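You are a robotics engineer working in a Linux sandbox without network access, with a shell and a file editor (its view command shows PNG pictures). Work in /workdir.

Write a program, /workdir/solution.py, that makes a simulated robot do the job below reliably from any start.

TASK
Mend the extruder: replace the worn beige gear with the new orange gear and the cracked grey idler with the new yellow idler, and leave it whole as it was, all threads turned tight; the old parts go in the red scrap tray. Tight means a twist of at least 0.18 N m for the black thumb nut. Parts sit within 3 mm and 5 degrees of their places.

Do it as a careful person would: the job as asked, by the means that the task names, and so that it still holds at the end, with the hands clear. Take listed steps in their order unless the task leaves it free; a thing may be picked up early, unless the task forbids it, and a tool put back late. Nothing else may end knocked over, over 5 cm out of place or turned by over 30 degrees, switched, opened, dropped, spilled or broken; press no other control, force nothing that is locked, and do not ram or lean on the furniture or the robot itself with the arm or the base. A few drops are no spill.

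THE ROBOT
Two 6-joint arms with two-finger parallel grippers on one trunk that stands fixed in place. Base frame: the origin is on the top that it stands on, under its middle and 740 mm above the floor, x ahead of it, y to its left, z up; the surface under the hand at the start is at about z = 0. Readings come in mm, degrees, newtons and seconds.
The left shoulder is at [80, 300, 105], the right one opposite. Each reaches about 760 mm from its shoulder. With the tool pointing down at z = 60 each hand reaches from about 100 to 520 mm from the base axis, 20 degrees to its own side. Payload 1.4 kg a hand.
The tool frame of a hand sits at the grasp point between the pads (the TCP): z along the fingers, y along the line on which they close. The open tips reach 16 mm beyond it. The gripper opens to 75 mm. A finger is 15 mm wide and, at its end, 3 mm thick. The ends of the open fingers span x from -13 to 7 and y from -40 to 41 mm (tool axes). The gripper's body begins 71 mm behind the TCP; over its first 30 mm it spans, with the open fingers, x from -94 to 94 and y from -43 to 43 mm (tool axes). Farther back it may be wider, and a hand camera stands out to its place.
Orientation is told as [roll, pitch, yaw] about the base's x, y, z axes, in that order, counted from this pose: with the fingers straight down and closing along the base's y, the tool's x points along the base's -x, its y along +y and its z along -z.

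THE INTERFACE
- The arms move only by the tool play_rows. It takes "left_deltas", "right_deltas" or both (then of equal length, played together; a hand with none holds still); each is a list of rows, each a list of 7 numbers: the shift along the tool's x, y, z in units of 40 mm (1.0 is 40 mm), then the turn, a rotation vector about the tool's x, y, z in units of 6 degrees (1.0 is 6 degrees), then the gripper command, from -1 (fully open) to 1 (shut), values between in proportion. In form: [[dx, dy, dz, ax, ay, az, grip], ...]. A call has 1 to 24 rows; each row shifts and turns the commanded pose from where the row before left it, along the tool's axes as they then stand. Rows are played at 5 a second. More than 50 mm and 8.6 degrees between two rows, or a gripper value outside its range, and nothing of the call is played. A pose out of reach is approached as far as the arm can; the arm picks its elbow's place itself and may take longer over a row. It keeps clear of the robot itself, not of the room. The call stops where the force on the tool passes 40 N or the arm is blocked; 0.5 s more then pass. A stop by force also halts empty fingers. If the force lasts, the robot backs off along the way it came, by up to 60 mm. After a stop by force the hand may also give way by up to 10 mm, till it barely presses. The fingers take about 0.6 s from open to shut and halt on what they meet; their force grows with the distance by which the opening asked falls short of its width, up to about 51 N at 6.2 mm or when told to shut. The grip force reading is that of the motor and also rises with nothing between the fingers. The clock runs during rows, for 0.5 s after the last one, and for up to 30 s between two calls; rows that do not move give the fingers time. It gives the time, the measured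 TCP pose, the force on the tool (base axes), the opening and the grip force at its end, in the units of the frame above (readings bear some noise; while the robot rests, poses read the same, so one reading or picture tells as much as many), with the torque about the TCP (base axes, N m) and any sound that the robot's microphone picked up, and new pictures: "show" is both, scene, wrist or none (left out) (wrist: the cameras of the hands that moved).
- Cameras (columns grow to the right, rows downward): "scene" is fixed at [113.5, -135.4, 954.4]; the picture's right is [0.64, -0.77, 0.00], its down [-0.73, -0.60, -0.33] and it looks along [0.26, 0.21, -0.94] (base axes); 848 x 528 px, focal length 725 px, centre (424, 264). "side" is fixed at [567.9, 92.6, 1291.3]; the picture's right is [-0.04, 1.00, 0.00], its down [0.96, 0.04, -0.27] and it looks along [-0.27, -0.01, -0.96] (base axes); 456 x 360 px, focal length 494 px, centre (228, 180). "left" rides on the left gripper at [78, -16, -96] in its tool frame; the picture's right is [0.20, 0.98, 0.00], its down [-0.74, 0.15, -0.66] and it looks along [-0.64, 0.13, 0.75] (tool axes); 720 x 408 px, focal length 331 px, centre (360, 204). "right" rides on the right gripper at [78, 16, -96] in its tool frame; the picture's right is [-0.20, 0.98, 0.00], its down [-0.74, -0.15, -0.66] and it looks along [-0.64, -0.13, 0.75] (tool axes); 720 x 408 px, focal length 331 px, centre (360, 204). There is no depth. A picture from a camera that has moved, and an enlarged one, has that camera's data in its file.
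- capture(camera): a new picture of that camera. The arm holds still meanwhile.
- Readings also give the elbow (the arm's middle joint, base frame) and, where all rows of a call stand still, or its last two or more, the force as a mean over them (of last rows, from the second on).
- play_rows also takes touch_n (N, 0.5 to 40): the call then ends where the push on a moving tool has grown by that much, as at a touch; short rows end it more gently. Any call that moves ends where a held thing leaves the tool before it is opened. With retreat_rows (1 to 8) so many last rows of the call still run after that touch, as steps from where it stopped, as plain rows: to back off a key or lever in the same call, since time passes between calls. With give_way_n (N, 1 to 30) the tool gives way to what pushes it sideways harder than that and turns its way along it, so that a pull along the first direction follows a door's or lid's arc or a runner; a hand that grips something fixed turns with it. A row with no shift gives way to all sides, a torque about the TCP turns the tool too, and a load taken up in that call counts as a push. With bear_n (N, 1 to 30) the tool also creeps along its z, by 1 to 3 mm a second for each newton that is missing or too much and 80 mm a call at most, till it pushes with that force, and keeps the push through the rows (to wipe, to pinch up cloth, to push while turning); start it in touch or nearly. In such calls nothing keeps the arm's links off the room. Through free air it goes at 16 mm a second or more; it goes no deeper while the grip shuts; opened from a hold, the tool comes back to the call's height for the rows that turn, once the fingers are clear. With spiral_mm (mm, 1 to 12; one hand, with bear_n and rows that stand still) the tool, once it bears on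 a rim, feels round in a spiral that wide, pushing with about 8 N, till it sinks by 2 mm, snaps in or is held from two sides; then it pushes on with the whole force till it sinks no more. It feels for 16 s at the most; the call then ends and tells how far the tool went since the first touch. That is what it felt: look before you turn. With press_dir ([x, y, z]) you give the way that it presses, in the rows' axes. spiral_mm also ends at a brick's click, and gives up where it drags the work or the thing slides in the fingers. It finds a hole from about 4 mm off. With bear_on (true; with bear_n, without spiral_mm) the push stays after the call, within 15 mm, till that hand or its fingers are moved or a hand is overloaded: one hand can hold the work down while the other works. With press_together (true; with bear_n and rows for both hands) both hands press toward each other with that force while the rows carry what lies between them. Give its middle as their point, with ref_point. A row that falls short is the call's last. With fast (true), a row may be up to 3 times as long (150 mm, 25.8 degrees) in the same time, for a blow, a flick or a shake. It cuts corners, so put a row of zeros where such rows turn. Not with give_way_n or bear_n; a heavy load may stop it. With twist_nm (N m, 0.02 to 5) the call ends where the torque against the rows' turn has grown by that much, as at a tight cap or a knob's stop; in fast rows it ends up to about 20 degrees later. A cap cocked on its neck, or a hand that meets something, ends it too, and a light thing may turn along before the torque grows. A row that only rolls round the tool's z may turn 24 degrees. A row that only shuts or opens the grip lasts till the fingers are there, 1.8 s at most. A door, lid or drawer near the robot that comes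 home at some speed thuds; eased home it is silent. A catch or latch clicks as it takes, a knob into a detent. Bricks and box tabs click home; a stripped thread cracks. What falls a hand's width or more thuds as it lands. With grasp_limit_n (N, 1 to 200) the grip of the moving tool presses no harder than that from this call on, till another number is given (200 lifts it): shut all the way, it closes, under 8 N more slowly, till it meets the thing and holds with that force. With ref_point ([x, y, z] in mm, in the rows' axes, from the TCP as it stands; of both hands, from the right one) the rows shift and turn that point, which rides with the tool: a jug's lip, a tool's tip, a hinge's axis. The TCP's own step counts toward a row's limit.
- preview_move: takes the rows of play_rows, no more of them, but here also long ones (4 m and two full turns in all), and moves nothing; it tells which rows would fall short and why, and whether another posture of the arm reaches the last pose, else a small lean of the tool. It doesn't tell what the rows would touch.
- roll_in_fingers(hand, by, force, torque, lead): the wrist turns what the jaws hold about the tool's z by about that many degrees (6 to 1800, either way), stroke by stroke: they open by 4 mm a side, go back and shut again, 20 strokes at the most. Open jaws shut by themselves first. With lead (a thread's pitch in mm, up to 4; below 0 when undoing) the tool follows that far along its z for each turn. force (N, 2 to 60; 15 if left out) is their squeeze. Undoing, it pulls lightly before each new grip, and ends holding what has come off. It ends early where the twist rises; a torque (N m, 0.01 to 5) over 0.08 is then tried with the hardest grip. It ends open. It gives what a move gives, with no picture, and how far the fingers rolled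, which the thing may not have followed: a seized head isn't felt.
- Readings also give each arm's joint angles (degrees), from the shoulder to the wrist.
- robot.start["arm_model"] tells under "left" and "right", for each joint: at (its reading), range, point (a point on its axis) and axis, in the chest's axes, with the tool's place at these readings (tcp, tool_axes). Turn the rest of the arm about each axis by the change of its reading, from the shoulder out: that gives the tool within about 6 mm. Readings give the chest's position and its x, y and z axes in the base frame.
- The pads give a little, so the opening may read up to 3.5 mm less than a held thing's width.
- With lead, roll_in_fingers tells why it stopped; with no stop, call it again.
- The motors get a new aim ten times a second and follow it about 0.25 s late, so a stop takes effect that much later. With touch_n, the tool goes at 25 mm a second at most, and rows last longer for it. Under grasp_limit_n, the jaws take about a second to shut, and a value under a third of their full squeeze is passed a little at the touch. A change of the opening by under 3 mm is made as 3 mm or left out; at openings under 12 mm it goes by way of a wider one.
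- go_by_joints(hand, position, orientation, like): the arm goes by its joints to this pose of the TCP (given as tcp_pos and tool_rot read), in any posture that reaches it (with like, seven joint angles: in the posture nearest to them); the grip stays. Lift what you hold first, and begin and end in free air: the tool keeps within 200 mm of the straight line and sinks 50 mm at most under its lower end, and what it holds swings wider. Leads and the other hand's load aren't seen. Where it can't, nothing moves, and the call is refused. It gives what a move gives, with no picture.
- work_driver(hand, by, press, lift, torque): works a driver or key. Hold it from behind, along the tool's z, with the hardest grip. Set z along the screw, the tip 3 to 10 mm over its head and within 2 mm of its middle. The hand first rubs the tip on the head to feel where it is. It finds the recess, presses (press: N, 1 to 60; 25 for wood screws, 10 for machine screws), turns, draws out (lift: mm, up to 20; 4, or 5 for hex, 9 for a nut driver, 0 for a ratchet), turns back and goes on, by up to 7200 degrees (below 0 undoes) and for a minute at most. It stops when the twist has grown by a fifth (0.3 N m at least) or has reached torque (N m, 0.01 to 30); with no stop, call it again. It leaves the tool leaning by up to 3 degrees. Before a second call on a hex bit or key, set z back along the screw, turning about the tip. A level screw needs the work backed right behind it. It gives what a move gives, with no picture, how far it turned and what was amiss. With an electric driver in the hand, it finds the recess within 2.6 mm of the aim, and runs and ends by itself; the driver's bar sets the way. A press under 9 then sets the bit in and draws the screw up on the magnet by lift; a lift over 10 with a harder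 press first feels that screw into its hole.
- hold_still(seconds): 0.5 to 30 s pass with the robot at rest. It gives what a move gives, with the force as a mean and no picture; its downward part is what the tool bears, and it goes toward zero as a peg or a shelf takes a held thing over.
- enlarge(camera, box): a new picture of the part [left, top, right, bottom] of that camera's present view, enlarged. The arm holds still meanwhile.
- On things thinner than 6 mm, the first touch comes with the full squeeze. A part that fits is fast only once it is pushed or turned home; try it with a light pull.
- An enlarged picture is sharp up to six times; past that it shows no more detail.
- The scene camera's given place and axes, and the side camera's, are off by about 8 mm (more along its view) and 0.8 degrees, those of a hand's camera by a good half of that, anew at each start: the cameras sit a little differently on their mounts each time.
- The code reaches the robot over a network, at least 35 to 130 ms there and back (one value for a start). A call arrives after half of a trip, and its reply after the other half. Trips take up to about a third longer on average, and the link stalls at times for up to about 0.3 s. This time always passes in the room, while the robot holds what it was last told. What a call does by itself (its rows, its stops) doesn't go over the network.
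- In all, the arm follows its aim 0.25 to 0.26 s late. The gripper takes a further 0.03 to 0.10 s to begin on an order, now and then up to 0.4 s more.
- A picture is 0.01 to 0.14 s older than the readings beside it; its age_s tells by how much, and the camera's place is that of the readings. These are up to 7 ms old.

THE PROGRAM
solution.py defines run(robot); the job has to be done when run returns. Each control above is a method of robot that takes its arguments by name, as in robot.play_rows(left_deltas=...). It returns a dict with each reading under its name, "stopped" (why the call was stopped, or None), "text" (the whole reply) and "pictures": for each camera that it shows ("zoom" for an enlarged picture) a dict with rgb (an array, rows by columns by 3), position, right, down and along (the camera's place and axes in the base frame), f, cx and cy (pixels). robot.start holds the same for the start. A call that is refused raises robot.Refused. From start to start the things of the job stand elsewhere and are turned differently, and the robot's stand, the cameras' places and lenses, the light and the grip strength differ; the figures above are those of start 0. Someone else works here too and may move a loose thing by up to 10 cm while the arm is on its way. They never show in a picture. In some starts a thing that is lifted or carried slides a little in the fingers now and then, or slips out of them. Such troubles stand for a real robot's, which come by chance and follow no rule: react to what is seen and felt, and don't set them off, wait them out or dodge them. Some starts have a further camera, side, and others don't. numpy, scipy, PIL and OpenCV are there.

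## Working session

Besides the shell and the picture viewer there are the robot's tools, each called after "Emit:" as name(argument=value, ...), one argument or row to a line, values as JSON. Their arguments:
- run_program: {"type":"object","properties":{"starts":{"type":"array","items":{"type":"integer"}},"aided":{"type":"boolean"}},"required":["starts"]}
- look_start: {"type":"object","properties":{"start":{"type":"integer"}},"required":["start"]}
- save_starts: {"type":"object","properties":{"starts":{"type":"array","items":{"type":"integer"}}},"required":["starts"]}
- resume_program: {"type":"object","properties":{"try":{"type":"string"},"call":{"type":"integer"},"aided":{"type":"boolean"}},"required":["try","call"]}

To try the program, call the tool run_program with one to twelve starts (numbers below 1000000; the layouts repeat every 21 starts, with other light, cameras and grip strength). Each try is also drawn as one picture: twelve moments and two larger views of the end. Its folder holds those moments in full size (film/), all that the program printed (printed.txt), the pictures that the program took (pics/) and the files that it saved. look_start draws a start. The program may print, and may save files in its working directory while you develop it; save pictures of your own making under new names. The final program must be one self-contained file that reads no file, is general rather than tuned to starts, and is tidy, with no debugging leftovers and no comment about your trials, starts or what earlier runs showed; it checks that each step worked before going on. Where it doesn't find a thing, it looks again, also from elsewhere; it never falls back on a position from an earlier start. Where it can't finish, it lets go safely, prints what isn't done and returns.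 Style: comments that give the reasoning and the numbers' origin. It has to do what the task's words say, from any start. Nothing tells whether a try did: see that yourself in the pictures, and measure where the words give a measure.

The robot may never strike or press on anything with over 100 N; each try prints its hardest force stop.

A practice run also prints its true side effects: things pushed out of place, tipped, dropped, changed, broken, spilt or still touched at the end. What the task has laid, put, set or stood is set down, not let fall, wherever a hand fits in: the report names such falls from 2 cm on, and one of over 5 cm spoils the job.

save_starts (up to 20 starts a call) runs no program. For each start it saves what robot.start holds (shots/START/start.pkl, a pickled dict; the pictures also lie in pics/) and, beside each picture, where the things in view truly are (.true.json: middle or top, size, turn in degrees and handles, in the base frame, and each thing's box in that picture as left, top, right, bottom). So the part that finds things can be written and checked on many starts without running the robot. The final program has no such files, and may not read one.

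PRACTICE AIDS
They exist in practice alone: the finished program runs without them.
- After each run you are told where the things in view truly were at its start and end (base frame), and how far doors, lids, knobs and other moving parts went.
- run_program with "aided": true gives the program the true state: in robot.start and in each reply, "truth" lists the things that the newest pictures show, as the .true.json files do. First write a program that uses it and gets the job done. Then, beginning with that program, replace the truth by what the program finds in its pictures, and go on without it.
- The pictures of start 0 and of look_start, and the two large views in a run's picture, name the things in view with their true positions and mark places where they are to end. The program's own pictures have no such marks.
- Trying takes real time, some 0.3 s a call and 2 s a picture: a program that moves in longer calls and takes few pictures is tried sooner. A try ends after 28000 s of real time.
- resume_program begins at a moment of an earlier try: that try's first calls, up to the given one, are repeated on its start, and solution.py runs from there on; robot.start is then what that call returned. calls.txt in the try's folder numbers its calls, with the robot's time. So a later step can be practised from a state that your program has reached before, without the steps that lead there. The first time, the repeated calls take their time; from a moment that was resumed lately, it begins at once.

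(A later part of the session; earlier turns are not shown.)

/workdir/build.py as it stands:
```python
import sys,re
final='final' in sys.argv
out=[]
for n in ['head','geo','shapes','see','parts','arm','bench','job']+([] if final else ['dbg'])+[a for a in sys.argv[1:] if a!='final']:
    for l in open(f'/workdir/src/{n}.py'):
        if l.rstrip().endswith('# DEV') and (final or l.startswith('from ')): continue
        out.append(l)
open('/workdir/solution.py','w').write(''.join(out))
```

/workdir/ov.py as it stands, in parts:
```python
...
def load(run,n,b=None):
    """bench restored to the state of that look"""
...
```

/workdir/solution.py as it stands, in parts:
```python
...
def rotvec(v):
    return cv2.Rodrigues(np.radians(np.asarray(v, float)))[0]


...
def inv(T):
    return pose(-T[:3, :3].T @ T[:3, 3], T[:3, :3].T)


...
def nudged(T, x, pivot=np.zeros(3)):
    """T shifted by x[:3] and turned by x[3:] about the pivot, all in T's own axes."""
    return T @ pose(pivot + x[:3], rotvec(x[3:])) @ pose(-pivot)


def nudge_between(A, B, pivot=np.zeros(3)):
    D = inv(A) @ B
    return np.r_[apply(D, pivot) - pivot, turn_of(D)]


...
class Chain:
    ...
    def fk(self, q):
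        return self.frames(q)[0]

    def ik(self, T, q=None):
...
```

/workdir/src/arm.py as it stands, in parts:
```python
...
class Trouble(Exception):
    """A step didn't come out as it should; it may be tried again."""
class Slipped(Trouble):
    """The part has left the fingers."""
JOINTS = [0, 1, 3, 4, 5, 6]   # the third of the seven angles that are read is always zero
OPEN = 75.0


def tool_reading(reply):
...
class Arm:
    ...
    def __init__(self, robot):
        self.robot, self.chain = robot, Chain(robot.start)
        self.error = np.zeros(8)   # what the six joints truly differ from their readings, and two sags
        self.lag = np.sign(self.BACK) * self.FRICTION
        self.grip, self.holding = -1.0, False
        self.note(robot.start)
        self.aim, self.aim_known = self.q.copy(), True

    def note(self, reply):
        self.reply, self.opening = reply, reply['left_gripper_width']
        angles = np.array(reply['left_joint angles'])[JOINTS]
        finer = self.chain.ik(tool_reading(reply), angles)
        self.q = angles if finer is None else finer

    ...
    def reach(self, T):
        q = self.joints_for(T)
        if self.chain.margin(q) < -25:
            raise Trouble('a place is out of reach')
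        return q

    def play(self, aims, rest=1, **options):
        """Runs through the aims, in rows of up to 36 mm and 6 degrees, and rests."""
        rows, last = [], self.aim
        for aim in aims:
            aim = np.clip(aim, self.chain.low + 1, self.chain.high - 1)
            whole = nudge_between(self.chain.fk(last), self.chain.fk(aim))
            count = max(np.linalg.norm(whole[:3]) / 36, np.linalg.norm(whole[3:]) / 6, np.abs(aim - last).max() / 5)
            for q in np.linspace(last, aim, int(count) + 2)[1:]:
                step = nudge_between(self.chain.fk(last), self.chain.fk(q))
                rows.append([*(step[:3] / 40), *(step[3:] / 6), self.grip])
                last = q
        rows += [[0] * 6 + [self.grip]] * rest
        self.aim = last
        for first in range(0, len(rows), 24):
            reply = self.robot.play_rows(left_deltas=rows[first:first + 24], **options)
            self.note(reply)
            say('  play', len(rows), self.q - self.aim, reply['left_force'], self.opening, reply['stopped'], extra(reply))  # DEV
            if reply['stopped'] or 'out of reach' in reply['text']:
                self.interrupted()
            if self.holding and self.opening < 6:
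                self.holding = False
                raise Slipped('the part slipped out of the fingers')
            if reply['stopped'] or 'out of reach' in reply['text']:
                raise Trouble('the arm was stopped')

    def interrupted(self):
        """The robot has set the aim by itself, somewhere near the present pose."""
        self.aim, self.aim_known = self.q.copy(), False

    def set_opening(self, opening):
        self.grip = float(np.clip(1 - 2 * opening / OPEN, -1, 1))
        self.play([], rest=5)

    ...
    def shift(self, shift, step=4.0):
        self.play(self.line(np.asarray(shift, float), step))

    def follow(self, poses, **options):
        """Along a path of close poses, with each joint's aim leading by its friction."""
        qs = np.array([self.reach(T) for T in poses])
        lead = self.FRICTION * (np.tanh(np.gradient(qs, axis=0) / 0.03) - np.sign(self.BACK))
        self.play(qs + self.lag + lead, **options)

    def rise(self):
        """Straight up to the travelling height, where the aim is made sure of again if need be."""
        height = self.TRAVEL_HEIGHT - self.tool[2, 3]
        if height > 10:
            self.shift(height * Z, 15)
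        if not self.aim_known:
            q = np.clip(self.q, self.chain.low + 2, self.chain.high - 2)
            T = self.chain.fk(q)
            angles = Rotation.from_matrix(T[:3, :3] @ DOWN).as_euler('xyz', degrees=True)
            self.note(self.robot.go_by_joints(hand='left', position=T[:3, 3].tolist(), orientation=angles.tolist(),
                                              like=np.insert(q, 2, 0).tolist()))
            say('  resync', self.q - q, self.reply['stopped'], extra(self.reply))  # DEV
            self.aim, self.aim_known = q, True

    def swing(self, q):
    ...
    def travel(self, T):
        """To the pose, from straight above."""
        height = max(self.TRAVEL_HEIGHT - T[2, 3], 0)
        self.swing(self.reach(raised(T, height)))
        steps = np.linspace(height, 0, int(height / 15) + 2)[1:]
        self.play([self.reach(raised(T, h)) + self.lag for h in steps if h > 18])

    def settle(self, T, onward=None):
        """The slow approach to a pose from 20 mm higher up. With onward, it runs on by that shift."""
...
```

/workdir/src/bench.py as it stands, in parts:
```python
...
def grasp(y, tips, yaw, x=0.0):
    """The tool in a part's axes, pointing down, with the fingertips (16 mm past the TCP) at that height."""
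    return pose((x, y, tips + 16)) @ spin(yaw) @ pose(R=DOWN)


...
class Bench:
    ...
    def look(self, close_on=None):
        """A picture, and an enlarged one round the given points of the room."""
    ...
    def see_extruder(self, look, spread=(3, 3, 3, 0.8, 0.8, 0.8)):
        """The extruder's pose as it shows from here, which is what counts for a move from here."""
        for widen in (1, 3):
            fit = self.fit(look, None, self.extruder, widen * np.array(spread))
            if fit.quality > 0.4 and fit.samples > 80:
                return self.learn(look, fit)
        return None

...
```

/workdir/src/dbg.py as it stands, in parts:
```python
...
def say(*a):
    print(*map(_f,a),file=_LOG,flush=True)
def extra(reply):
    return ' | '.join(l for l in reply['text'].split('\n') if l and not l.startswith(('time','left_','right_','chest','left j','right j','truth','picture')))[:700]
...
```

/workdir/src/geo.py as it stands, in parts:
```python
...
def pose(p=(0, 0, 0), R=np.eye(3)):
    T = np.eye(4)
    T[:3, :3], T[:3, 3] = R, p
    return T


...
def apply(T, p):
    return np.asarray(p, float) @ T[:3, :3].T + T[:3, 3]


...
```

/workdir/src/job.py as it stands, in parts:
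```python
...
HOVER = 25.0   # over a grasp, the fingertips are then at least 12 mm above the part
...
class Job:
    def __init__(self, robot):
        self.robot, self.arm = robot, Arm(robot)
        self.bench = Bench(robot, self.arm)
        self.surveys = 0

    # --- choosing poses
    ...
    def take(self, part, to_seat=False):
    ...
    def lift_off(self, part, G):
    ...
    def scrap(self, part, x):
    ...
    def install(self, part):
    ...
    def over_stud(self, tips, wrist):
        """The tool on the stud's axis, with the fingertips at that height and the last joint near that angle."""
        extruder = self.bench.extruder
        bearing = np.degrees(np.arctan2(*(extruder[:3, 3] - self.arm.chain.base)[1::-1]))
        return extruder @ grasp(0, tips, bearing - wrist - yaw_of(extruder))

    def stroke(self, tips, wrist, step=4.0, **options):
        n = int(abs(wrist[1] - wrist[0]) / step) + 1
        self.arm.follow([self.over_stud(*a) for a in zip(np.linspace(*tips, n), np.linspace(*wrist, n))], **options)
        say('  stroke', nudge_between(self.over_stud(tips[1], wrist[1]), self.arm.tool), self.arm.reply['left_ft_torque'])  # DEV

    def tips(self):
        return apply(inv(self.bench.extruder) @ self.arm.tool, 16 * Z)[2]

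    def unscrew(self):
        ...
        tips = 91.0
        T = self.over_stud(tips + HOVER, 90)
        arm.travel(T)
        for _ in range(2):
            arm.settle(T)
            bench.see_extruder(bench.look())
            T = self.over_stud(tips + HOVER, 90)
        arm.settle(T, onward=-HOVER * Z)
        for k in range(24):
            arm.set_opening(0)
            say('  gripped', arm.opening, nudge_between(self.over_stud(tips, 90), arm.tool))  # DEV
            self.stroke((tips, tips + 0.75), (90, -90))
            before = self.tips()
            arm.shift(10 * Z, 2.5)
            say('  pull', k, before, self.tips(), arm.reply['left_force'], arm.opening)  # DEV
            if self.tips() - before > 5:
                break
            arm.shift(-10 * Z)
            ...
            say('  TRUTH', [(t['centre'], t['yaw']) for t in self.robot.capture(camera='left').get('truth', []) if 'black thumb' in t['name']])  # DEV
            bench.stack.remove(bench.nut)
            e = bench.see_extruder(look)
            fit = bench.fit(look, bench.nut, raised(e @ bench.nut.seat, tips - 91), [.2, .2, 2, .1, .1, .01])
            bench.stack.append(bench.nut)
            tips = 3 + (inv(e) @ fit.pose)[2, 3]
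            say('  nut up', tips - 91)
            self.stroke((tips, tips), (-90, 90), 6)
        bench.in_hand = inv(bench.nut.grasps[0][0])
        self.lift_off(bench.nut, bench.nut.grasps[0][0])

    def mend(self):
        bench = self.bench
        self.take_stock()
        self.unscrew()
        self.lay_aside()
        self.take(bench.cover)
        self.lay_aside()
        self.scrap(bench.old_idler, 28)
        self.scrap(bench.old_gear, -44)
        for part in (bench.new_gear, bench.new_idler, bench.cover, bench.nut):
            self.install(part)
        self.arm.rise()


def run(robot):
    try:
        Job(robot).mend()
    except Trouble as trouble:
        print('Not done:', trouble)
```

```bash
cd /workdir && ls runs && grep -n "" runs/009_start0/log.txt | sed -n '60,140p' | cut -c1-260
```

```text
002_start0
002_start1
002_start3
003_start3
004_start3
004_start6
006_start7
006_start8
007_start0
007_start1
007_start2
007_start3
007_start4
007_start5
007_start6
007_start7
007_start8
007_start9
008_start0
009_start0
60:  play 10 [-0.3  -0.19 -0.4   0.25 -0.36 -0.38] [3.1, -2.1, 3.3] 40.10 None 
61:LOOK 11 t 66.20 tcp [279.55  80.89 129.19]
62:  fit 11 extruder q 0.85 n 768 match 0.77 area 20888 [-1.06 -1.14  0.84 -0.19  0.4  -0.12]
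63:  learn [ 1.07  1.14 -0.83  0.19 -0.4   0.12] -> [ 0.03 -0.09 -0.37  0.88  1.05  0.91  0.45  0.02] [279.45  81.16   0.1 ]
64:  play 10 [-0.69 -0.34 -0.45  0.4  -0.61 -0.6 ] [2.3, -2.3, 2.8] 40.10 None 
65:LOOK 12 t 69.00 tcp [280.61  82.44 132.3 ]
66:  fit 12 extruder q 0.87 n 773 match 0.77 area 19815 [-1.29 -1.05  0.49 -0.18  0.37 -0.02]
67:  learn [ 1.29  1.05 -0.47  0.18 -0.37  0.02] -> [ 0.04 -0.09 -0.36  0.87  1.07  0.91  0.47  0.03] [279.3   81.02   0.09]
68:  play 21 [-0.22 -0.55 -0.93  0.5  -0.37 -0.16] [1.5, 0.1, 2.3] 40.10 None 
69:  play 5 [-0.25 -0.57 -0.81  0.7  -0.41 -0.1 ] [1.6, -1.2, 4.2] 24.80 None 
70:  gripped 24.80 [-1.49  0.04 -2.94 -0.32  0.11 -0.09]
71:  play 47 [  8.37   9.1  -11.62   2.52   0.2  -81.39] [0.4, 0.6, 1.8] 24.80 None 
72:  play 47 [ 0.45  0.36 -0.76  0.65  0.37 -0.29] [4.2, -4.6, 4.6] 24.80 None 
73:  stroke [-0.72 -0.28 -2.71  0.32 -0.43 -0.19] [0.18, 0.15, -0.08]
74:  play 6 [ 0.44  0.51  1.29 -1.36  0.4  -0.11] [-0.4, -0.2, -1.7] 24.80 None 
75:  pull 0 94.46 94.67 [-0.4, -0.2, -1.7] 24.80
76:  play 4 [ 0.42  0.32 -0.73  0.64  0.37 -0.12] [3.1, -3.5, 2.5] 24.80 None 
77:  play 5 [ 0.53  0.4  -0.8   0.73  0.39 -0.21] [0.2, 0.4, 0.0] 39.80 None 
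78:LOOK 13 t 91.60 tcp [280.05  81.18 110.45]
79:  TRUTH [([280.0, 80.0, 95.0], 90.0)]
80:  fit 13 extruder q 0.72 n 1066 match 0.89 area 29733 [ 0.27  0.34  0.58 -0.35  0.1   0.1 ]
81:  learn [-0.27 -0.33 -0.58  0.35 -0.1  -0.1 ] -> [ 0.04 -0.09 -0.37  0.9   1.11  0.96  0.49  0.03] [279.12  80.93   0.09]
82:  fit 13 thumb nut q 0.88 n 194 match 0.99 area 2561 [ 0.22 -0.04  0.07 -0.02  0.   -0.  ]
83:  nut up 0.07
84:  play 62 [-10.9    8.8  -11.6    2.87   0.48 101.74] [-3.7, 4.5, -2.6] 39.80 None 
85:  play 62 [-2.55  6.87 -7.85  1.75  0.34 37.89] [4.4, -4.7, 2.3] 39.80 None 
86:  play 62 [-0.64  1.08 -0.87  0.57  0.33  0.61] [4.9, -4.5, 2.0] 39.80 None 
87:  stroke [ 0.93  1.18 -0.05  0.11  0.36 -0.08] [0.08, 0.0, 0.07]
88:  play 5 [-0.67  1.09 -0.86  0.85  0.3   0.37] [4.0, -4.0, 1.0] 24.80 None 
89:  gripped 24.80 [1.14 0.13 0.04 0.42 0.36 0.12]
90:  play 47 [  8.21   9.49 -11.24   2.89  -0.15 -81.54] [-0.9, -0.2, -1.4] 24.80 None 
91:  play 47 [ 0.41  1.29 -0.89  0.68 -0.58 -1.44] [2.7, -4.5, 1.7] 24.80 None 
92:  stroke [ 1.7  -0.35  0.73 -0.37  0.63  0.91] [-0.26, -0.27, -0.05]
93:  play 6 [ 0.37  1.29  1.29 -1.25 -0.53 -0.49] [0.7, -1.3, -5.2] 24.80 None 
94:  pull 1 91.09 91.50 [0.7, -1.3, -5.2] 24.80
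95:  play 4 [ 0.41  0.99 -0.6   0.62 -0.48  0.06] [4.1, -5.2, 2.1] 24.80 None 
96:  play 5 [ 0.42  1.09 -0.66  0.71 -0.66 -0.03] [-0.2, -0.6, 0.5] 39.80 None 
97:LOOK 14 t 124.00 tcp [278.48  79.55 107.36]
98:  TRUTH [([280.0, 80.0, 95.0], -90.0)]
99:  fit 14 extruder q 0.68 n 1023 match 0.88 area 30398 [ 0.01  0.57  0.55  0.1  -0.28 -0.38]
100:  learn [-0.01 -0.57 -0.54 -0.1   0.28  0.38] -> [ 0.04 -0.08 -0.4   0.93  1.1   0.98  0.51  0.03] [279.22  81.15   0.18]
101:  fit 14 thumb nut q 0.83 n 192 match 1.00 area 2810 [ 0.44 -0.14  1.08 -0.02  0.   -0.  ]
102:  nut up 1.15
103:  play 62 [-11.15   8.73 -11.91   3.54  -0.36 101.62] [-4.9, 5.7, -4.0] 39.80 None 
104:  play 62 [-2.87  7.05 -8.13  2.3  -0.38 37.88] [4.0, -5.6, 1.7] 39.80 None 
105:  play 62 [-0.56  1.03 -0.98  0.86 -0.4   0.61] [3.6, -4.5, 2.3] 39.80 None 
106:  stroke [-1.56  0.15 -0.24  0.35 -0.35 -0.  ] [0.02, 0.04, 0.05]
107:  play 5 [-0.55  1.   -0.94  0.86 -0.4   0.41] [4.6, -4.3, 2.4] 24.80 None 
108:  gripped 24.80 [-1.56  0.15 -0.24  0.35 -0.35  0.2 ]
109:  play 47 [  8.08   9.68 -11.6    2.58  -0.38 -81.65] [0.4, 0.4, -1.3] 24.80 None 
110:  play 47 [ 0.01  1.04 -0.68  0.48 -0.34 -1.12] [4.3, -3.3, 1.7] 24.80 None 
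111:  stroke [-1.16 -0.34  0.55 -0.16  0.36  0.19] [-0.3, -0.06, -0.1]
112:  play 6 [ 0.04  1.18  1.33 -1.3  -0.27 -0.69] [-3.5, 0.8, -7.5] 24.80 None 
113:  pull 2 92.35 92.75 [-3.5, 0.8, -7.5] 24.80
114:  play 4 [ 0.05  1.01 -0.65  0.56 -0.32 -0.67] [4.9, -3.2, 1.8] 24.80 None 
115:  play 5 [ 0.12  1.01 -0.58  0.49 -0.32 -0.71] [0.0, -0.5, 0.0] 39.80 None 
116:LOOK 15 t 156.20 tcp [280.26  81.64 108.31]
117:  TRUTH [([280.0, 80.0, 96.0], 90.0)]
118:  fit 15 extruder q 0.68 n 1044 match 0.88 area 30339 [-0.23  0.45  0.15  0.11 -0.32 -0.38]
119:  learn [ 0.23 -0.45 -0.15 -0.11  0.32  0.38] -> [ 0.03 -0.06 -0.43  0.97  1.09  1.    0.53  0.03] [279.2   81.24   0.27]
120:  fit 15 thumb nut q 0.85 n 192 match 0.99 area 2879 [ 0.44 -0.13  0.54 -0.03  0.   -0.  ]
121:  nut up 1.68
122:  play 62 [-11.19   8.57 -11.93   3.57  -0.23 101.6 ] [-4.4, 5.4, -2.5] 39.80 None 
123:  play 62 [-3.16  7.2  -8.78  2.63 -0.34 37.32] [5.5, -4.8, 2.8] 39.80 None 
124:  play 62 [-0.89  0.96 -1.42  1.3  -0.32  0.5 ] [4.8, -3.2, 1.7] 39.80 None 
125:  stroke [ 0.47  0.36 -2.58  0.27 -0.28 -0.23] [0.05, 0.01, 0.04]
126:  play 5 [-0.89  1.   -1.43  1.39 -0.33  0.3 ] [4.2, -3.8, 1.0] 24.80 None 
127:  gripped 24.80 [ 0.47  0.22 -2.48  0.37 -0.28 -0.03]
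128:  play 47 [  8.02   9.66 -12.05   3.37  -0.4  -81.49] [2.0, -1.9, 0.5] 24.80 None 
129:  play 47 [ 0.04  1.12 -1.25  1.07 -0.76 -1.46] [2.8, -3.8, 1.2] 24.80 None 
130:  stroke [ 0.2  -0.33 -1.87 -0.2   0.79  0.56] [-0.21, -0.11, -0.09]
131:  play 6 [ 0.09  1.21  0.82 -0.72 -0.69 -0.82] [-3.7, 0.0, -7.1] 24.80 None 
132:  pull 3 95.31 95.71 [-3.7, 0.0, -7.1] 24.80
133:  play 4 [ 0.08  1.14 -1.3   1.27 -0.72 -0.73] [3.9, -4.6, 1.6] 24.80 None 
134:  play 5 [ 0.11  1.15 -1.27  1.27 -0.92 -0.79] [-0.5, -0.9, 0.5] 39.80 None 
135:LOOK 16 t 188.60 tcp [279.04  80.42 111.75]
136:  TRUTH [([280.0, 80.0, 96.0], -91.0)]
137:  fit 16 extruder q 0.69 n 1060 match 0.89 area 29921 [-0.09  0.59  0.46  0.02 -0.25 -0.38]
138:  learn [ 0.1  -0.59 -0.46 -0.02  0.25  0.38] -> [ 0.03 -0.06 -0.45  1.    1.08  1.02  0.54  0.03] [279.13  81.3    0.36]
139:  fit 16 thumb nut q 0.85 n 192 match 0.99 area 2746 [ 0.47 -0.16  0.4  -0.02  0.   -0.  ]
140:  nut up 2.08
```

```bash
cd /workdir && tail -n 30 runs/009_start0/log.txt | cut -c1-400; head -c 1500 runs/009_start0/calls.txt; ls runs/009_start0
```

```text
  play 62 [-1.43  1.35 -2.56  2.63 -0.51  0.13] [4.0, -4.5, 2.3] 39.80 None 
  stroke [ 2.91  0.02 -5.59  0.85 -0.4  -0.4 ] [0.02, 0.07, 0.02]
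  play 5 [-1.48  1.26 -2.48  2.53 -0.59 -0.22] [4.6, -5.7, 1.2] 24.80 None 
  gripped 24.80 [ 2.91  0.29 -5.58  0.76 -0.5  -0.11]
  play 47 [  7.64   9.9  -12.9    4.77  -1.03 -81.79] [-4.5, 0.2, -5.1] 24.80 None 
  play 47 [-0.14  1.82 -2.64  2.53 -1.68 -1.89] [2.2, -4.6, 0.5] 24.80 None 
  stroke [ 1.85 -0.5  -5.23 -0.81  1.83  0.79] [-0.47, -0.25, -0.1]
  play 6 [-0.17  1.9  -0.51  0.67 -1.62 -1.33] [-3.8, -0.3, -6.4] 24.80 None 
  pull 7 100.55 100.76 [-3.8, -0.3, -6.4] 24.80
  play 4 [-0.18  1.8  -2.63  2.61 -1.67 -1.22] [2.8, -5.7, 0.8] 24.80 None 
  play 5 [-0.08  1.89 -2.59  2.63 -1.95 -1.34] [-0.5, -0.4, -0.3] 39.80 None 
LOOK 20 t 317.60 tcp [277.73  79.15 116.79]
  TRUTH [([280.0, 80.0, 98.0], -95.0)]
  fit 20 extruder q 0.69 n 1078 match 0.90 area 27866 [-0.1   0.63 -0.23 -0.15 -0.1  -0.3 ]
  learn [ 0.1  -0.63  0.22  0.15  0.1   0.3 ] -> [ 0.02 -0.05 -0.5   1.09  1.08  1.11  0.59  0.02] [278.96  81.55   0.56]
  fit 20 thumb nut q 0.84 n 192 match 1.00 area 2604 [ 0.61 -0.16  0.37 -0.01  0.01 -0.  ]
  nut up 3.94
  play 62 [-11.94   9.09 -13.78   5.36  -0.48 100.85] [-5.4, 5.2, -3.3] 39.80 None 
  play 62 [-3.81  7.34 -9.93  4.23 -0.56 37.05] [4.6, -5.8, 3.2] 39.80 None 
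  play 62 [-1.75  1.33 -2.95  3.06 -0.6  -0.37] [4.0, -4.4, 1.9] 39.80 None 
  stroke [ 4.36  0.2  -7.34  0.88 -0.5  -0.22] [0.0, 0.02, 0.07]
  play 5 [-1.74  1.27 -2.8   2.97 -0.6  -0.76] [4.7, -4.9, 2.0] 24.80 None 
  gripped 24.80 [ 4.37  0.21 -6.94  0.89 -0.5   0.18]
  play 47 [  7.53  10.18 -13.52   5.63  -1.22 -81.88] [-4.4, -0.3, -4.3] 24.80 None 
  play 47 [-0.32  1.94 -2.97  2.83 -2.48 -2.44] [2.9, -4.7, 0.7] 24.80 None 
  stroke [ 3.13 -0.61 -6.73 -0.77  2.63  1.16] [-0.39, -0.21, -0.07]
  play 6 [-0.32  1.99 -0.86  1.02 -2.41 -1.77] [-3.8, -0.4, -7.3] 24.50 None 
  pull 8 102.43 102.94 [-3.8, -0.4, -7.3] 24.50
  play 4 [-0.32  1.84 -2.87  2.87 -2.47 -1.55] [4.1, -6.2, 1.7] 24.50 None 
  play 5 [-0.17  1.84 -2.78  2.85 -2.76 -1.71] [-0.1, -0.4, 0.2] 39.40 None left hand out of reach, approached as far as the arm can: row 1 (row 1: the arm can't take that pose from this posture; short by 0.0 mm and 3.0 degrees)
1 2.0 s play_rows
2 5.6 s play_rows
3 5.6 s capture
4 6.7 s play_rows
5 9.0 s play_rows
6 13.2 s play_rows
7 13.2 s capture
8 15.7 s play_rows
9 15.7 s capture
10 18.1 s play_rows
11 18.2 s capture
12 20.6 s play_rows
13 20.6 s capture
14 23.0 s play_rows
15 23.2 s capture
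16 25.6 s play_rows
17 25.6 s capture
18 30.2 s play_rows
19 35.6 s play_rows
20 37.3 s play_rows
21 38.1 s play_rows
22 40.7 s play_rows
23 40.7 s capture
24 42.0 s play_rows
25 45.8 s play_rows
26 46.6 s play_rows
27 49.1 s play_rows
28 49.2 s capture
29 50.5 s play_rows
30 54.2 s play_rows
31 55.0 s play_rows
32 57.6 s play_rows
33 57.7 s capture
34 60.3 s play_rows
35 61.5 s play_rows
36 62.9 s play_rows
37 63.6 s play_rows
38 66.2 s play_rows
39 66.3 s capture
40 69.0 s play_rows
41 69.0 s capture
42 73.9 s play_rows
43 75.7 s play_rows
44 81.1 s play_rows
45 86.3 s play_rows
46 88.1 s play_rows
47 89.4 s play_rows
48 91.6 s play_rows
49 91.7 s capture
50 91.8 s enlarge
51 91.9 s capture
52 97.4 s play_rows
53 102.9 s play_rows
54 106.2 s play_rows
55 108.0 s play_rows
56 113.5 s play_rows
57 118.6 s play_rows
58 120.4 s play_rows
59 121.8 s play_rows
60 124.0 s play_rows
61 124.0 s capture
62 124.1 s enlarge
63 124.2 s capture
64 129.7 s play_rows
65 135.1 s play_rows
66 138.5 s play_rows
67 140.2 s play_rows
68 145.7 s play_rows
69 150.9 s play_rows
70 152.6 s play_rows
71 154.0 s play_rows
72 156.2 s play_rows
73 156.3 s capture
74 156.4 s enlarge
75 156.4 s capture
76 162.0 s play_rows
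77 167.4 s pcalls.txt
film
film.png
fits003.pkl
fits004.pkl
fits005.pkl
fits006.pkl
fits007.pkl
fits008.pkl
fits009.pkl
fits010.pkl
fits011.pkl
fits012.pkl
fits013.pkl
fits014.pkl
fits015.pkl
fits016.pkl
fits017.pkl
fits018.pkl
fits019.pkl
fits020.pkl
log.txt
look001.pkl
look002.pkl
look003.pkl
look004.pkl
look005.pkl
look006.pkl
look007.pkl
look008.pkl
look009.pkl
look010.pkl
look011.pkl
look012.pkl
look013.pkl
look014.pkl
look015.pkl
look016.pkl
look017.pkl
look018.pkl
look019.pkl
look020.pkl
pics
printed.txt
solution.py
```

```bash
cd /workdir && cat > src/exp.py <<'EOF'
def run(robot):
    job=Job(robot); arm=job.arm; bench=job.bench
    bench.extruder=pose((280,80,0))
    arm.play([np.array([0, 0, 85, 84, 90, 0])])
    tips=125
    T=job.over_stud(tips,90)
    arm.travel(T)
    def probe(tag):
        q=arm.reach(T); arm.play([q - s*arm.BACK for s in arm.RAMP]); say('PROBE',tag,arm.q-arm.aim)
    probe('start'); probe('again')
    for k in range(3):
        job.stroke((tips,tips),(90,-90)); job.stroke((tips,tips),(-90,90),6); probe('follow')
    for k in range(3):
        for s in (-1,1):
            r=robot.play_rows(left_deltas=[[0,0,0,0,0,s*1.25,arm.grip]]*24); arm.note(r); say('roll',arm.q,extra(r))
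        probe('roll')
    for k in range(4):
        arm.set_opening(10); arm.set_opening(40)
    probe('grip')
    for k in range(4):
        arm.shift(10*Z,2.5); arm.shift(-10*Z)
    probe('shift')
    arm.aim_known=False; arm.rise(); arm.travel(T); probe('resync')
    for k in range(3):
        job.stroke((tips,tips),(60,-60)); job.stroke((tips,tips),(-60,60),6); probe('follow60')
EOF
python3 build.py exp
```

```text
(no output)
```

Emit:
run_program(
  starts=[0],
  aided=true,
)

```text
start 0: the program ran to its end; ended at 239 s after 70 calls; force stops 0; side effects: none; picture: runs/010_start0/film.png
truly, at the start (base frame, mm): orange gear middle [329.0, 250.0, 24.0], turned 66.0 degrees; yellow idler middle [376.0, 65.0, 6.0], turned 178.0 degrees; extruder cover middle [280.0, 70.0, 84.0], turned -90.0 degrees; black thumb nut middle [280.0, 80.0, 94.0], turned -90.0 degrees; worn beige gear middle [280.0, 80.0, 67.0], turned -90.0 degrees; cracked grey idler middle [280.0, 105.0, 73.0], turned -90.0 degrees; red scrap tray top [295.0, -78.0, 4.0], turned -90.0 degrees; stepper driver middle [340.0, -228.0, 18.0], turned -90.0 degrees; fan bridge middle [425.0, -380.0, 23.0], turned -90.0 degrees; bridge rest middle [425.0, -380.0, 6.0], turned -90.0 degrees; stepper driver middle [290.0, -228.0, 18.0], turned -90.0 degrees; spares board middle [291.0, 244.0, 11.0], turned -95.0 degrees; stepper driver middle [340.0, -176.0, 18.0], turned -90.0 degrees; driver holder middle [290.0, -202.0, 6.0], turned -90.0 degrees; stepper driver middle [290.0, -176.0, 18.0], turned -90.0 degrees; controller leaflet middle [579.0, -380.0, 133.0], turned -90.0 degrees
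truly, at the end (base frame, mm): orange gear middle [329.0, 250.0, 24.0], turned 66.0 degrees; yellow idler middle [376.0, 65.0, 6.0], turned 178.0 degrees; extruder cover middle [280.0, 70.0, 84.0], turned -90.0 degrees; black thumb nut middle [280.0, 80.0, 94.0], turned -90.0 degrees; worn beige gear middle [280.0, 80.0, 67.0], turned -90.0 degrees; red scrap tray top [295.0, -78.0, 4.0], turned -90.0 degrees; stepper driver middle [340.0, -228.0, 18.0], turned -90.0 degrees; fan bridge middle [425.0, -380.0, 23.0], turned -90.0 degrees; bridge rest middle [425.0, -380.0, 6.0], turned -90.0 degrees; stepper driver middle [290.0, -228.0, 18.0], turned -90.0 degrees; stepper driver middle [340.0, -176.0, 18.0], turned -90.0 degrees; driver holder middle [290.0, -202.0, 6.0], turned -90.0 degrees; stepper driver middle [290.0, -176.0, 18.0], turned -90.0 degrees; controller leaflet middle [579.0, -380.0, 133.0], turned -90.0 degrees; steel thumb nut middle [235.0, -228.0, 13.0], turned -90.0 degrees; red scrap tray middle [295.0, -78.0, 12.0], turned -90.0 degrees
```

```bash
cd /workdir && grep -E "PROBE|roll|resync|reach" runs/010_start0/log.txt | cut -c1-260
```

```text
PROBE start [-0.53 -0.44 -0.65  0.49 -0.73 -0.61]
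PROBE again [-0.5  -0.47 -0.05  0.11 -0.76 -0.69]
PROBE follow [-0.41 -0.52 -1.33  0.97 -0.59 -0.69]
PROBE follow [-0.53 -0.16 -1.76  1.25 -0.52 -0.71]
PROBE follow [-0.54 -0.23 -2.09  1.45 -0.49 -0.72]
roll [37.32 10.59 89.   81.17 89.72 81.02] 
roll [ 52.62  11.13  88.29  81.74  89.69 -80.09] 
PROBE roll [-0.51 -0.07 -2.04  1.44 -0.52 -0.69]
roll [37.37 11.17 88.33 81.45 89.75 81.06] 
roll [ 52.52  11.06  88.29  81.91  89.67 -79.99] 
PROBE roll [-0.47 -0.15 -1.91  1.38 -0.52 -0.65]
roll [37.14 10.58 88.96 81.22 89.73 79.74] 
roll [ 52.59  10.4   89.16  81.31  89.74 -79.92] 
PROBE roll [-0.51  0.03 -2.34  1.64 -0.52 -0.69]
PROBE grip [-0.35 -0.03 -2.74  2.11 -0.42 -0.63]
PROBE shift [-0.52 -0.14 -1.92  1.67 -0.66 -0.81]
  resync [-0.05 -0.01 -0.02  0.02 -0.   -0.05] None 
PROBE resync [-0.61 -0.35 -0.25  0.2  -0.76 -0.89]
PROBE follow60 [-0.47 -0.35 -0.89  0.66 -0.63 -0.46]
PROBE follow60 [-0.46 -0.2  -0.94  0.66 -0.54 -0.44]
PROBE follow60 [-0.49 -0.3  -1.21  0.83 -0.52 -0.57]
```

```bash
cd /workdir && cat > t3.py <<'EOF'
import sys,pickle,os
sys.path.insert(0,'/workdir'); os.chdir('/tmp')
import solution as S, numpy as np
from solution import *
start=pickle.load(open('/workdir/shots/0/start.pkl','rb'))
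class R:
    def __init__(s): s.start=start; s.rows=[]
    def play_rows(s,left_deltas,**k):
        s.rows+=left_deltas; r=dict(start); r['stopped']=None; r['text']=''; return r
r=R(); job=Job(r); arm=job.arm; job.bench.extruder=pose((280,80,0))
T=job.over_stud(125,90); q=arm.reach(T); arm.aim=q.copy()
job.stroke((125,125),(90,-90)); job.stroke((125,125),(-90,90),6); arm.play([q - s*arm.BACK for s in arm.RAMP])
rows=np.array(r.rows)
np.set_printoptions(precision=4)
print(rows[::6,:6])
def integ(rows,f):
    T=arm.chain.fk(q)
    for row in rows: T=f(T,row)
    return arm.chain.ik(T,q)-q
std=lambda T,w: T@pose(w[:3]*40,rotvec(w[3:6]*6))
print('std',integ(rows,std))
for d in (2,3): print('round',d,integ(np.round(rows,d),std))
print('turn first',integ(rows,lambda T,w: T@pose(R=rotvec(w[3:6]*6))@pose(w[:3]*40)))
for e in (0.001,0.003,0.01,0.02):
    print('dead',e,integ(np.where(np.abs(rows)<e,0,rows),std))
EOF
python3 t3.py
```

```text
[[ 0.0632  0.0219 -0.0351  0.0329  0.0047 -0.1747]
 [-0.0006 -0.0002  0.0004  0.0003 -0.0005 -0.6667]
 [-0.0004  0.0001  0.0003  0.0001 -0.0001 -0.6667]
 [-0.0015  0.0003  0.0003  0.0003 -0.0017 -0.6667]
 [-0.0016 -0.0005  0.0021  0.0024 -0.0315 -0.6667]
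 [-0.0006 -0.0003  0.0002  0.0001 -0.0002 -0.6667]
 [-0.0004  0.      0.0003 -0.0001 -0.0001 -0.6667]
 [-0.0004  0.0002  0.0004  0.0001  0.0002 -0.6667]
 [ 0.0011  0.0001  0.      0.0001  0.0003  0.5   ]
 [ 0.001   0.0001  0.0001 -0.     -0.      0.5   ]
 [ 0.001   0.0001  0.0001 -0.0001 -0.0001  0.5   ]
 [ 0.0009  0.      0.0001 -0.0001 -0.0001  0.5   ]
 [ 0.0002 -0.0003  0.0002  0.0001 -0.0011  0.5   ]
 [ 0.0203 -0.      0.0131 -0.0002 -0.0078  0.5   ]
 [ 0.0008  0.0002  0.0001  0.0001 -0.0002  0.5   ]
 [ 0.0009  0.0001  0.0001  0.0001 -0.0001  0.5   ]
 [ 0.0009 -0.      0.0001  0.0001 -0.0001  0.5   ]
 [ 0.0009 -0.0001  0.0001  0.     -0.0001  0.5   ]
 [ 0.      0.      0.      0.      0.      0.    ]
 [-0.0097  0.0033  0.0437  0.0218  0.0279 -0.0002]]
std [0. 0. 0. 0. 0. 0.]
round 2 [ 0.1501 -0.2768 -0.2445  0.4833 -0.0086  0.9874]
round 3 [-0.0061  0.0676 -0.213   0.1427  0.0015  0.075 ]
turn first [-0.0751 -0.186   0.2664 -0.0803  0.     -0.0751]
dead 0.001 [ 0.0125  0.0718 -0.3437  0.289   0.008  -0.0002]
dead 0.003 [ 0.034  -0.2511 -0.046   0.3727  0.0068  0.014 ]
dead 0.01 [-0.1425 -0.4102  0.1448  0.8518 -0.0482 -0.1629]
dead 0.02 [-0.6263 -0.3513 -0.4066  1.3447 -0.0433 -0.6466]
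```

```bash
cd /workdir && python3 - <<'EOF'
import re
p='src/arm.py'; s=open(p).read()
s=s.replace("""        self.note(robot.start)
        self.aim, self.aim_known = self.q.copy(), True
""","""        self.note(robot.start)
        self.take_aim(self.q, True)

    def take_aim(self, q, known):
        \"\"\"aim: the joint angles last asked for. command: the pose that the robot has summed up from the rows.\"\"\"
        self.aim, self.command, self.aim_known = q.copy(), self.chain.fk(q), known
""")
a=s.index("    def play(self"); b=s.index("    def set_opening")
s=s[:a]+'''    def play(self, aims, rest=1, **options):
        """Runs through the aims, in rows of up to 36 mm and 8 degrees, and rests. Tells if `options` ended it."""
        rows = []
        for aim in aims:
            aim = np.clip(aim, self.chain.low + 1, self.chain.high - 1)
            whole = nudge_between(self.chain.fk(self.aim), self.chain.fk(aim))
            count = max(np.linalg.norm(whole[:3]) / 36, np.linalg.norm(whole[3:]) / 8,
                        np.abs(aim - self.aim)[:5].max() / 5)
            for q in np.linspace(self.aim, aim, int(count) + 2)[1:]:
                # The robot drops a row's finest digits; what is rounded off here goes into the next row.
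                step = np.round(nudge_between(self.command, self.chain.fk(q)) / ROW_UNITS * 500) / 500
                rows.append([*step, self.grip])
                self.aim, self.command = q, nudged(self.command, step * ROW_UNITS)
        rows += [[0] * 6 + [self.grip]] * rest
        for first in range(0, len(rows), 24):
            reply = self.robot.play_rows(left_deltas=rows[first:first + 24], **options)
            self.note(reply)
            say('  play', len(rows), self.q - self.aim, reply['left_force'], reply['left_ft_torque'][2], self.opening, reply['stopped'], extra(reply))  # DEV
            cut_short = reply['stopped'] or 'out of reach' in reply['text']
            if cut_short:
                self.take_aim(self.q, False)   # the robot has set its aim to about where it is
            if self.holding and self.opening < 6:
                self.holding = False
                raise Slipped('the part slipped out of the fingers')
            if cut_short and not options:
                raise Trouble('the arm was stopped')
            if cut_short:
                return True
        return False

'''+s[b:]
s=s.replace("            self.aim, self.aim_known = q, True\n","            self.take_aim(q, True)\n")
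s=s.replace("OPEN = 75.0\n","OPEN = 75.0\nROW_UNITS = np.array([40.0, 40, 40, 6, 6, 6])\n")
s=s.replace("        self.play(qs + self.lag + lead, **options)","        return self.play(qs + self.lag + lead, **options)")
open(p,'w').write(s)

p='src/job.py'; s=open(p).read()
a=s.index("    def stroke(self"); b=s.index("    def tips(self")
s=s[:a]+'''    def stroke(self, tips, wrist, step=7.9, **options):
        n = int(abs(wrist[1] - wrist[0]) / step) + 2
        ended = self.arm.follow([self.over_stud(*a) for a in zip(np.linspace(*tips, n), np.linspace(*wrist, n))], **options)
        say('  stroke', nudge_between(self.over_stud(tips[1], wrist[1]), self.arm.tool), self.arm.reply['left_ft_torque'])  # DEV
        return ended

'''+s[b:]
a=s.index("        for k in range(24):\n            arm.set_opening(0)"); b=s.index("        bench.in_hand = inv(bench.nut.grasps[0][0])")
s=s[:a]+'''        for k in range(40):
            arm.set_opening(0)
            say('  gripped', arm.opening, nudge_between(self.over_stud(tips, 90), arm.tool))  # DEV
            self.stroke((tips, tips + 0.5), (90, -90))
            tips += 0.5
            before = self.tips()
            arm.shift(10 * Z, 2.5)
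            say('  pull', k, before, self.tips(), arm.reply['left_force'], arm.opening)  # DEV
            if self.tips() - before > 4:
                break
            arm.shift(-10 * Z)
            arm.set_opening(40)
            self.stroke((tips, tips), (-90, 90))
'''+s[b:]
a=s.index("    def mend(self)")
s=s[:a]+'''    def mend(self):
        bench = self.bench
        steps = [self.take_stock, self.unscrew, self.lay_aside, lambda: self.take(bench.cover), self.lay_aside,
                 lambda: self.scrap(bench.old_idler, 28), lambda: self.scrap(bench.old_gear, -44),
                 *[lambda part=part: self.install(part) for part in (bench.new_gear, bench.new_idler, bench.cover, bench.nut)],
                 self.arm.rise]
        while self.done < len(steps):
            steps[self.done]()
            self.done += 1
            checkpoint(self)  # DEV


def run(robot):
    job = Job(robot)
    job = restore(job)  # DEV
    try:
        job.mend()
    except Trouble as trouble:
        print('Not done:', trouble)
'''
s=s.replace("        self.surveys = 0\n","        self.surveys = self.done = 0\n")
open(p,'w').write(s)
EOF
cat >> src/dbg.py <<'EOF'
import os, copy
class Counted:
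    def __init__(s,robot,n): s.r=robot; s.n=n; s.start=robot.start; s.Refused=robot.Refused
    def __getattr__(s,name):
        f=getattr(s.r,name)
        def g(**k):
            r=f(**k); s.n+=1; return r
        return g
def checkpoint(job):
    n=job.robot.n; b=job.bench; a=job.arm
    names=lambda ps:[p.name for p in ps]
    d=dict(n=n,N=_N[0],job={k:v for k,v in job.__dict__.items() if isinstance(v,(int,float,bool,np.ndarray,tuple))},
           arm={k:v for k,v in a.__dict__.items() if k not in('robot','chain','reply')},reply={k:v for k,v in a.reply.items() if k!='pictures'},chain=a.chain.__dict__,
           bench={k:v for k,v in b.__dict__.items() if isinstance(v,(np.ndarray,type(None),int,float)) and k!='held'},
           stack=names(b.stack),held=b.held and b.held.name,parts={p.name:{k:v for k,v in p.__dict__.items() if k in('pose','scrapped')} for p in b.parts+[b.tray]})
    pickle.dump(d,open(f'ck{n}.pkl','wb')); say('CHECKPOINT call',n,'t',a.reply.get('time'),'stack',d['stack'],'held',d['held'],'real',time.time()-_T0)
_T0=time.time()
RESUME=None
def restore(job):
    robot=job.robot; n=0
    if RESUME:
        d=pickle.load(open(RESUME,'rb')); n=d['n']; _N[0]=d['N']; b=job.bench
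        job.__dict__.update(d['job']); job.arm.__dict__.update(d['arm']); job.arm.reply=d['reply']; b.__dict__.update(d['bench'])
        by={p.name:p for p in b.parts+[b.tray]}
        for k,v in d['parts'].items(): by[k].__dict__.update(v)
        b.stack=[by[k] for k in d['stack']]; b.held=d['held'] and by[d['held']]
    job.robot=job.arm.robot=job.bench.robot=Counted(robot,n)
    return job
_run=run
def run(robot):
    if RESUME:
        class P:
            start=pickle.load(open(os.path.dirname(RESUME)+'/start.pkl','rb')); Refused=robot.Refused
            def __getattr__(s,k): return getattr(robot,k)
        r=P()
    else: r=robot
    pickle.dump(dict(r.start),open('start.pkl','wb'))
    _run(r)
EOF
cat > build.py <<'EOF'
import sys,re
final='final' in sys.argv
resume=[a for a in sys.argv[1:] if a.endswith('.pkl')]
out=[]
for n in ['head','geo','shapes','see','parts','arm','bench','job']+([] if final else ['dbg'])+[a for a in sys.argv[1:] if a!='final' and a not in resume]:
    for l in open(f'/workdir/src/{n}.py'):
        if l.rstrip().endswith('# DEV') and (final or l.startswith('from ')): continue
        if resume and l.startswith('RESUME=None'): l=f"RESUME='/workdir/runs/{resume[0]}'\n"
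        out.append(l)
open('/workdir/solution.py','w').write(''.join(out))
EOF
python3 build.py && python3 -c "
import os,sys; sys.path.insert(0,'/workdir'); os.chdir('/tmp'); import solution"
```

```text
(no output)
```

Emit:
run_program(
  starts=[0],
)

```text
start 0: the program ran to its end; ended at 96 s after 52 calls; force stops 0; side effects: ext nut is still touched; picture: runs/011_start0/film.png
truly, at the start (base frame, mm): orange gear middle [329.0, 250.0, 24.0], turned 66.0 degrees; yellow idler middle [376.0, 65.0, 6.0], turned 178.0 degrees; extruder cover middle [280.0, 70.0, 84.0], turned -90.0 degrees; black thumb nut middle [280.0, 80.0, 94.0], turned -90.0 degrees; worn beige gear middle [280.0, 80.0, 67.0], turned -90.0 degrees; cracked grey idler middle [280.0, 105.0, 73.0], turned -90.0 degrees; red scrap tray top [295.0, -78.0, 4.0], turned -90.0 degrees; stepper driver middle [340.0, -228.0, 18.0], turned -90.0 degrees; fan bridge middle [425.0, -380.0, 23.0], turned -90.0 degrees; bridge rest middle [425.0, -380.0, 6.0], turned -90.0 degrees; stepper driver middle [290.0, -228.0, 18.0], turned -90.0 degrees; spares board middle [291.0, 244.0, 11.0], turned -95.0 degrees; stepper driver middle [340.0, -176.0, 18.0], turned -90.0 degrees; driver holder middle [290.0, -202.0, 6.0], turned -90.0 degrees; stepper driver middle [290.0, -176.0, 18.0], turned -90.0 degrees; controller leaflet middle [579.0, -380.0, 133.0], turned -90.0 degrees
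truly, at the end (base frame, mm): orange gear middle [329.0, 250.0, 24.0], turned 66.0 degrees; yellow idler middle [376.0, 65.0, 6.0], turned 178.0 degrees; extruder cover middle [279.0, 70.0, 84.0], turned -91.0 degrees; black thumb nut middle [280.0, 80.0, 95.0], turned 78.0 degrees; worn beige gear middle [280.0, 80.0, 67.0], turned -90.0 degrees; cracked grey idler middle [280.0, 105.0, 73.0], turned -90.0 degrees; red scrap tray top [295.0, -78.0, 4.0], turned -90.0 degrees; stepper driver middle [340.0, -228.0, 18.0], turned -90.0 degrees; fan bridge middle [425.0, -380.0, 23.0], turned -90.0 degrees; bridge rest middle [425.0, -380.0, 6.0], turned -90.0 degrees; stepper driver middle [290.0, -228.0, 18.0], turned -90.0 degrees; stepper driver middle [340.0, -176.0, 18.0], turned -90.0 degrees; red scrap tray middle [295.0, -78.0, 12.0], turned -90.0 degrees; driver holder middle [290.0, -202.0, 6.0], turned -90.0 degrees; stepper driver middle [290.0, -176.0, 18.0], turned -90.0 degrees; controller leaflet middle [579.0, -380.0, 133.0], turned -90.0 degrees
truly, parts that move: motor pinion turns from 0 (shut) to 360 (open) degrees: 0 at the start, 0 to 0 on the way, 0 at the end
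Not done: the arm was stopped
```

```bash
cd /workdir; tail -n 22 runs/011_start0/log.txt | cut -c1-400
```

```text
  fit 11 extruder q 0.85 n 779 match 0.78 area 20826 [-1.03 -0.88  0.79 -0.19  0.39 -0.06]
  learn [ 1.03  0.88 -0.78  0.19 -0.39  0.06] -> [ 0.04 -0.24 -0.26  0.84  1.06  0.9   0.5   0.02] [279.12  81.24   0.2 ]
  play 10 [-0.46 -0.28 -0.38  0.19 -0.42 -0.42] [0.6, -0.6, 2.5] -0.05 40.10 None 
LOOK 12 t 65.80 tcp [280.    81.61 132.58]
  fit 12 extruder q 0.86 n 772 match 0.76 area 20405 [-1.23 -0.93  0.41 -0.2   0.33 -0.07]
  learn [ 1.23  0.93 -0.4   0.2  -0.33  0.07] -> [ 0.05 -0.24 -0.25  0.84  1.08  0.9   0.52  0.02] [279.    81.15   0.2 ]
  play 21 [-0.49 -0.44 -0.47  0.25 -0.27 -0.48] [0.7, -0.7, 2.8] -0.03 40.10 None 
  play 5 [-0.54 -0.5  -0.4   0.22 -0.37 -0.43] [1.1, 0.5, 2.4] -0.01 24.80 None 
  gripped 24.80 [ 0.74  0.04 -1.32 -0.24  0.02 -0.09]
  play 25 [ 0.27  1.   -0.86  0.37 -0.66 -2.41] [2.2, -3.7, 2.6] -0.06 24.80 None 
  play 25 [ 0.26  0.91 -0.75  0.41 -0.63 -1.33] [3.2, -4.2, 2.9] -0.07 24.80 None 
  stroke [ 0.5  -0.36 -1.35  0.1   0.75  0.6 ] [-0.12, -0.19, -0.07]
  play 6 [ 0.2   0.97  1.43 -1.53 -0.68 -0.8 ] [-2.2, -0.4, -4.2] -0.10 24.80 None 
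  pull 0 92.85 93.05 [-2.2, -0.4, -4.2] 24.80
  play 4 [ 0.16  0.84 -0.63  0.45 -0.71 -0.73] [2.7, -3.5, 1.9] -0.06 24.80 None 
  play 5 [ 0.25  0.96 -0.75  0.58 -0.79 -0.84] [-0.7, -0.8, 0.4] 0.01 39.80 None 
  play 25 [-0.97  1.3  -0.59 -0.9  -0.65  8.16] [3.4, -5.4, 1.5] 1.36 42.80 None 
  play 25 [-0.97  1.3  -0.59 -0.9  -0.65  8.16] [3.5, -6.3, 2.4] 1.37 42.80 None 
  stroke [-0.61 -0.53  2.66 -0.57 -0.93 -8.01] [-0.08, 0.08, 1.37]
  play 5 [-0.99  1.3  -0.59 -0.9  -0.65  8.14] [3.3, -6.0, 2.6] 1.42 42.50 None 
  gripped 42.50 [-0.47 -0.53  2.66 -0.57 -0.93 -8.01]
  play 25 [  5.9    9.44 -12.    -1.12  -0.54 -67.93] [-0.3, 1.0, -0.6] 0.06 0.00 stopped in row 16 (left hand): the held thing left the tool; the commanded pose is now the measured one stopped in row 16 (left hand): the held thing left the tool; the commanded pose is now the measured one
```

```bash
cd /workdir && grep CHECK runs/011_start0/log.txt; python3 - <<'EOF'
p='src/job.py'; s=open(p).read()
a=s.index("    def stroke(self"); b=s.index("    def mend(self")
s=s[:a]+'''    def stroke(self, tips, wrist, step=7.9):
        """Poses that turn the hand about the stud; tips and wrist each run from one value to another."""
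        n = int(abs(wrist[1] - wrist[0]) / step) + 2
        return [self.over_stud(*a) for a in zip(np.linspace(*tips, n), np.linspace(*wrist, n))]

    def tips(self):
        return apply(inv(self.bench.extruder) @ self.arm.tool, 16 * Z)[2]

    def wind_back(self, tips, wrist):
        """Lets go of the nut, turns back above it, where the cover is out of the way, and takes it anew."""
        arm = self.arm
        arm.set_opening(40)
        arm.follow(self.stroke((tips + 10, tips + 10), wrist), rest=0)
        arm.follow([self.over_stud(tips + h, wrist[1]) for h in (8, 5, 3, 1, 0)])
        say('  wound', nudge_between(self.over_stud(tips, wrist[1]), arm.tool))  # DEV
        arm.set_opening(0)

    def unscrew(self):
        arm, bench = self.arm, self.bench
        arm.set_opening(40)
        tips = 93.0
        T = self.over_stud(tips + HOVER, 90)
        arm.travel(T)
        for _ in range(2):
            arm.settle(T)
            bench.see_extruder(bench.look())
            T = self.over_stud(tips + HOVER, 90)
        arm.settle(T, onward=-HOVER * Z)
        arm.set_opening(0)
        for k in range(40):
            arm.follow(self.stroke((tips, tips + 0.5), (90, -90)))
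            tips += 0.5
            before = self.tips()
            arm.shift(10 * Z, 2.5)
            say('  pull', k, tips, before, self.tips(), arm.reply['left_force'], arm.opening)  # DEV
            if self.tips() - before > 4:
                break
            self.wind_back(tips, (-90, 90))
        self.lift_off(bench.nut, grasp(0, 5, -90))

'''+s[b:]
open(p,'w').write(s)
p='src/arm.py'; s=open(p).read()
s=s.replace("self.play([], rest=5)","self.play([], rest=2)")
open(p,'w').write(s)
EOF
ls runs/011_start0/ck*; python3 build.py $(cd runs; ls 011_start0/ck*.pkl | head -1)
```

```text
CHECKPOINT call 33 t 54.60 stack ['old gear', 'old idler', 'cover', 'thumb nut'] held None real 36.34
runs/011_start0/ck33.pkl
```

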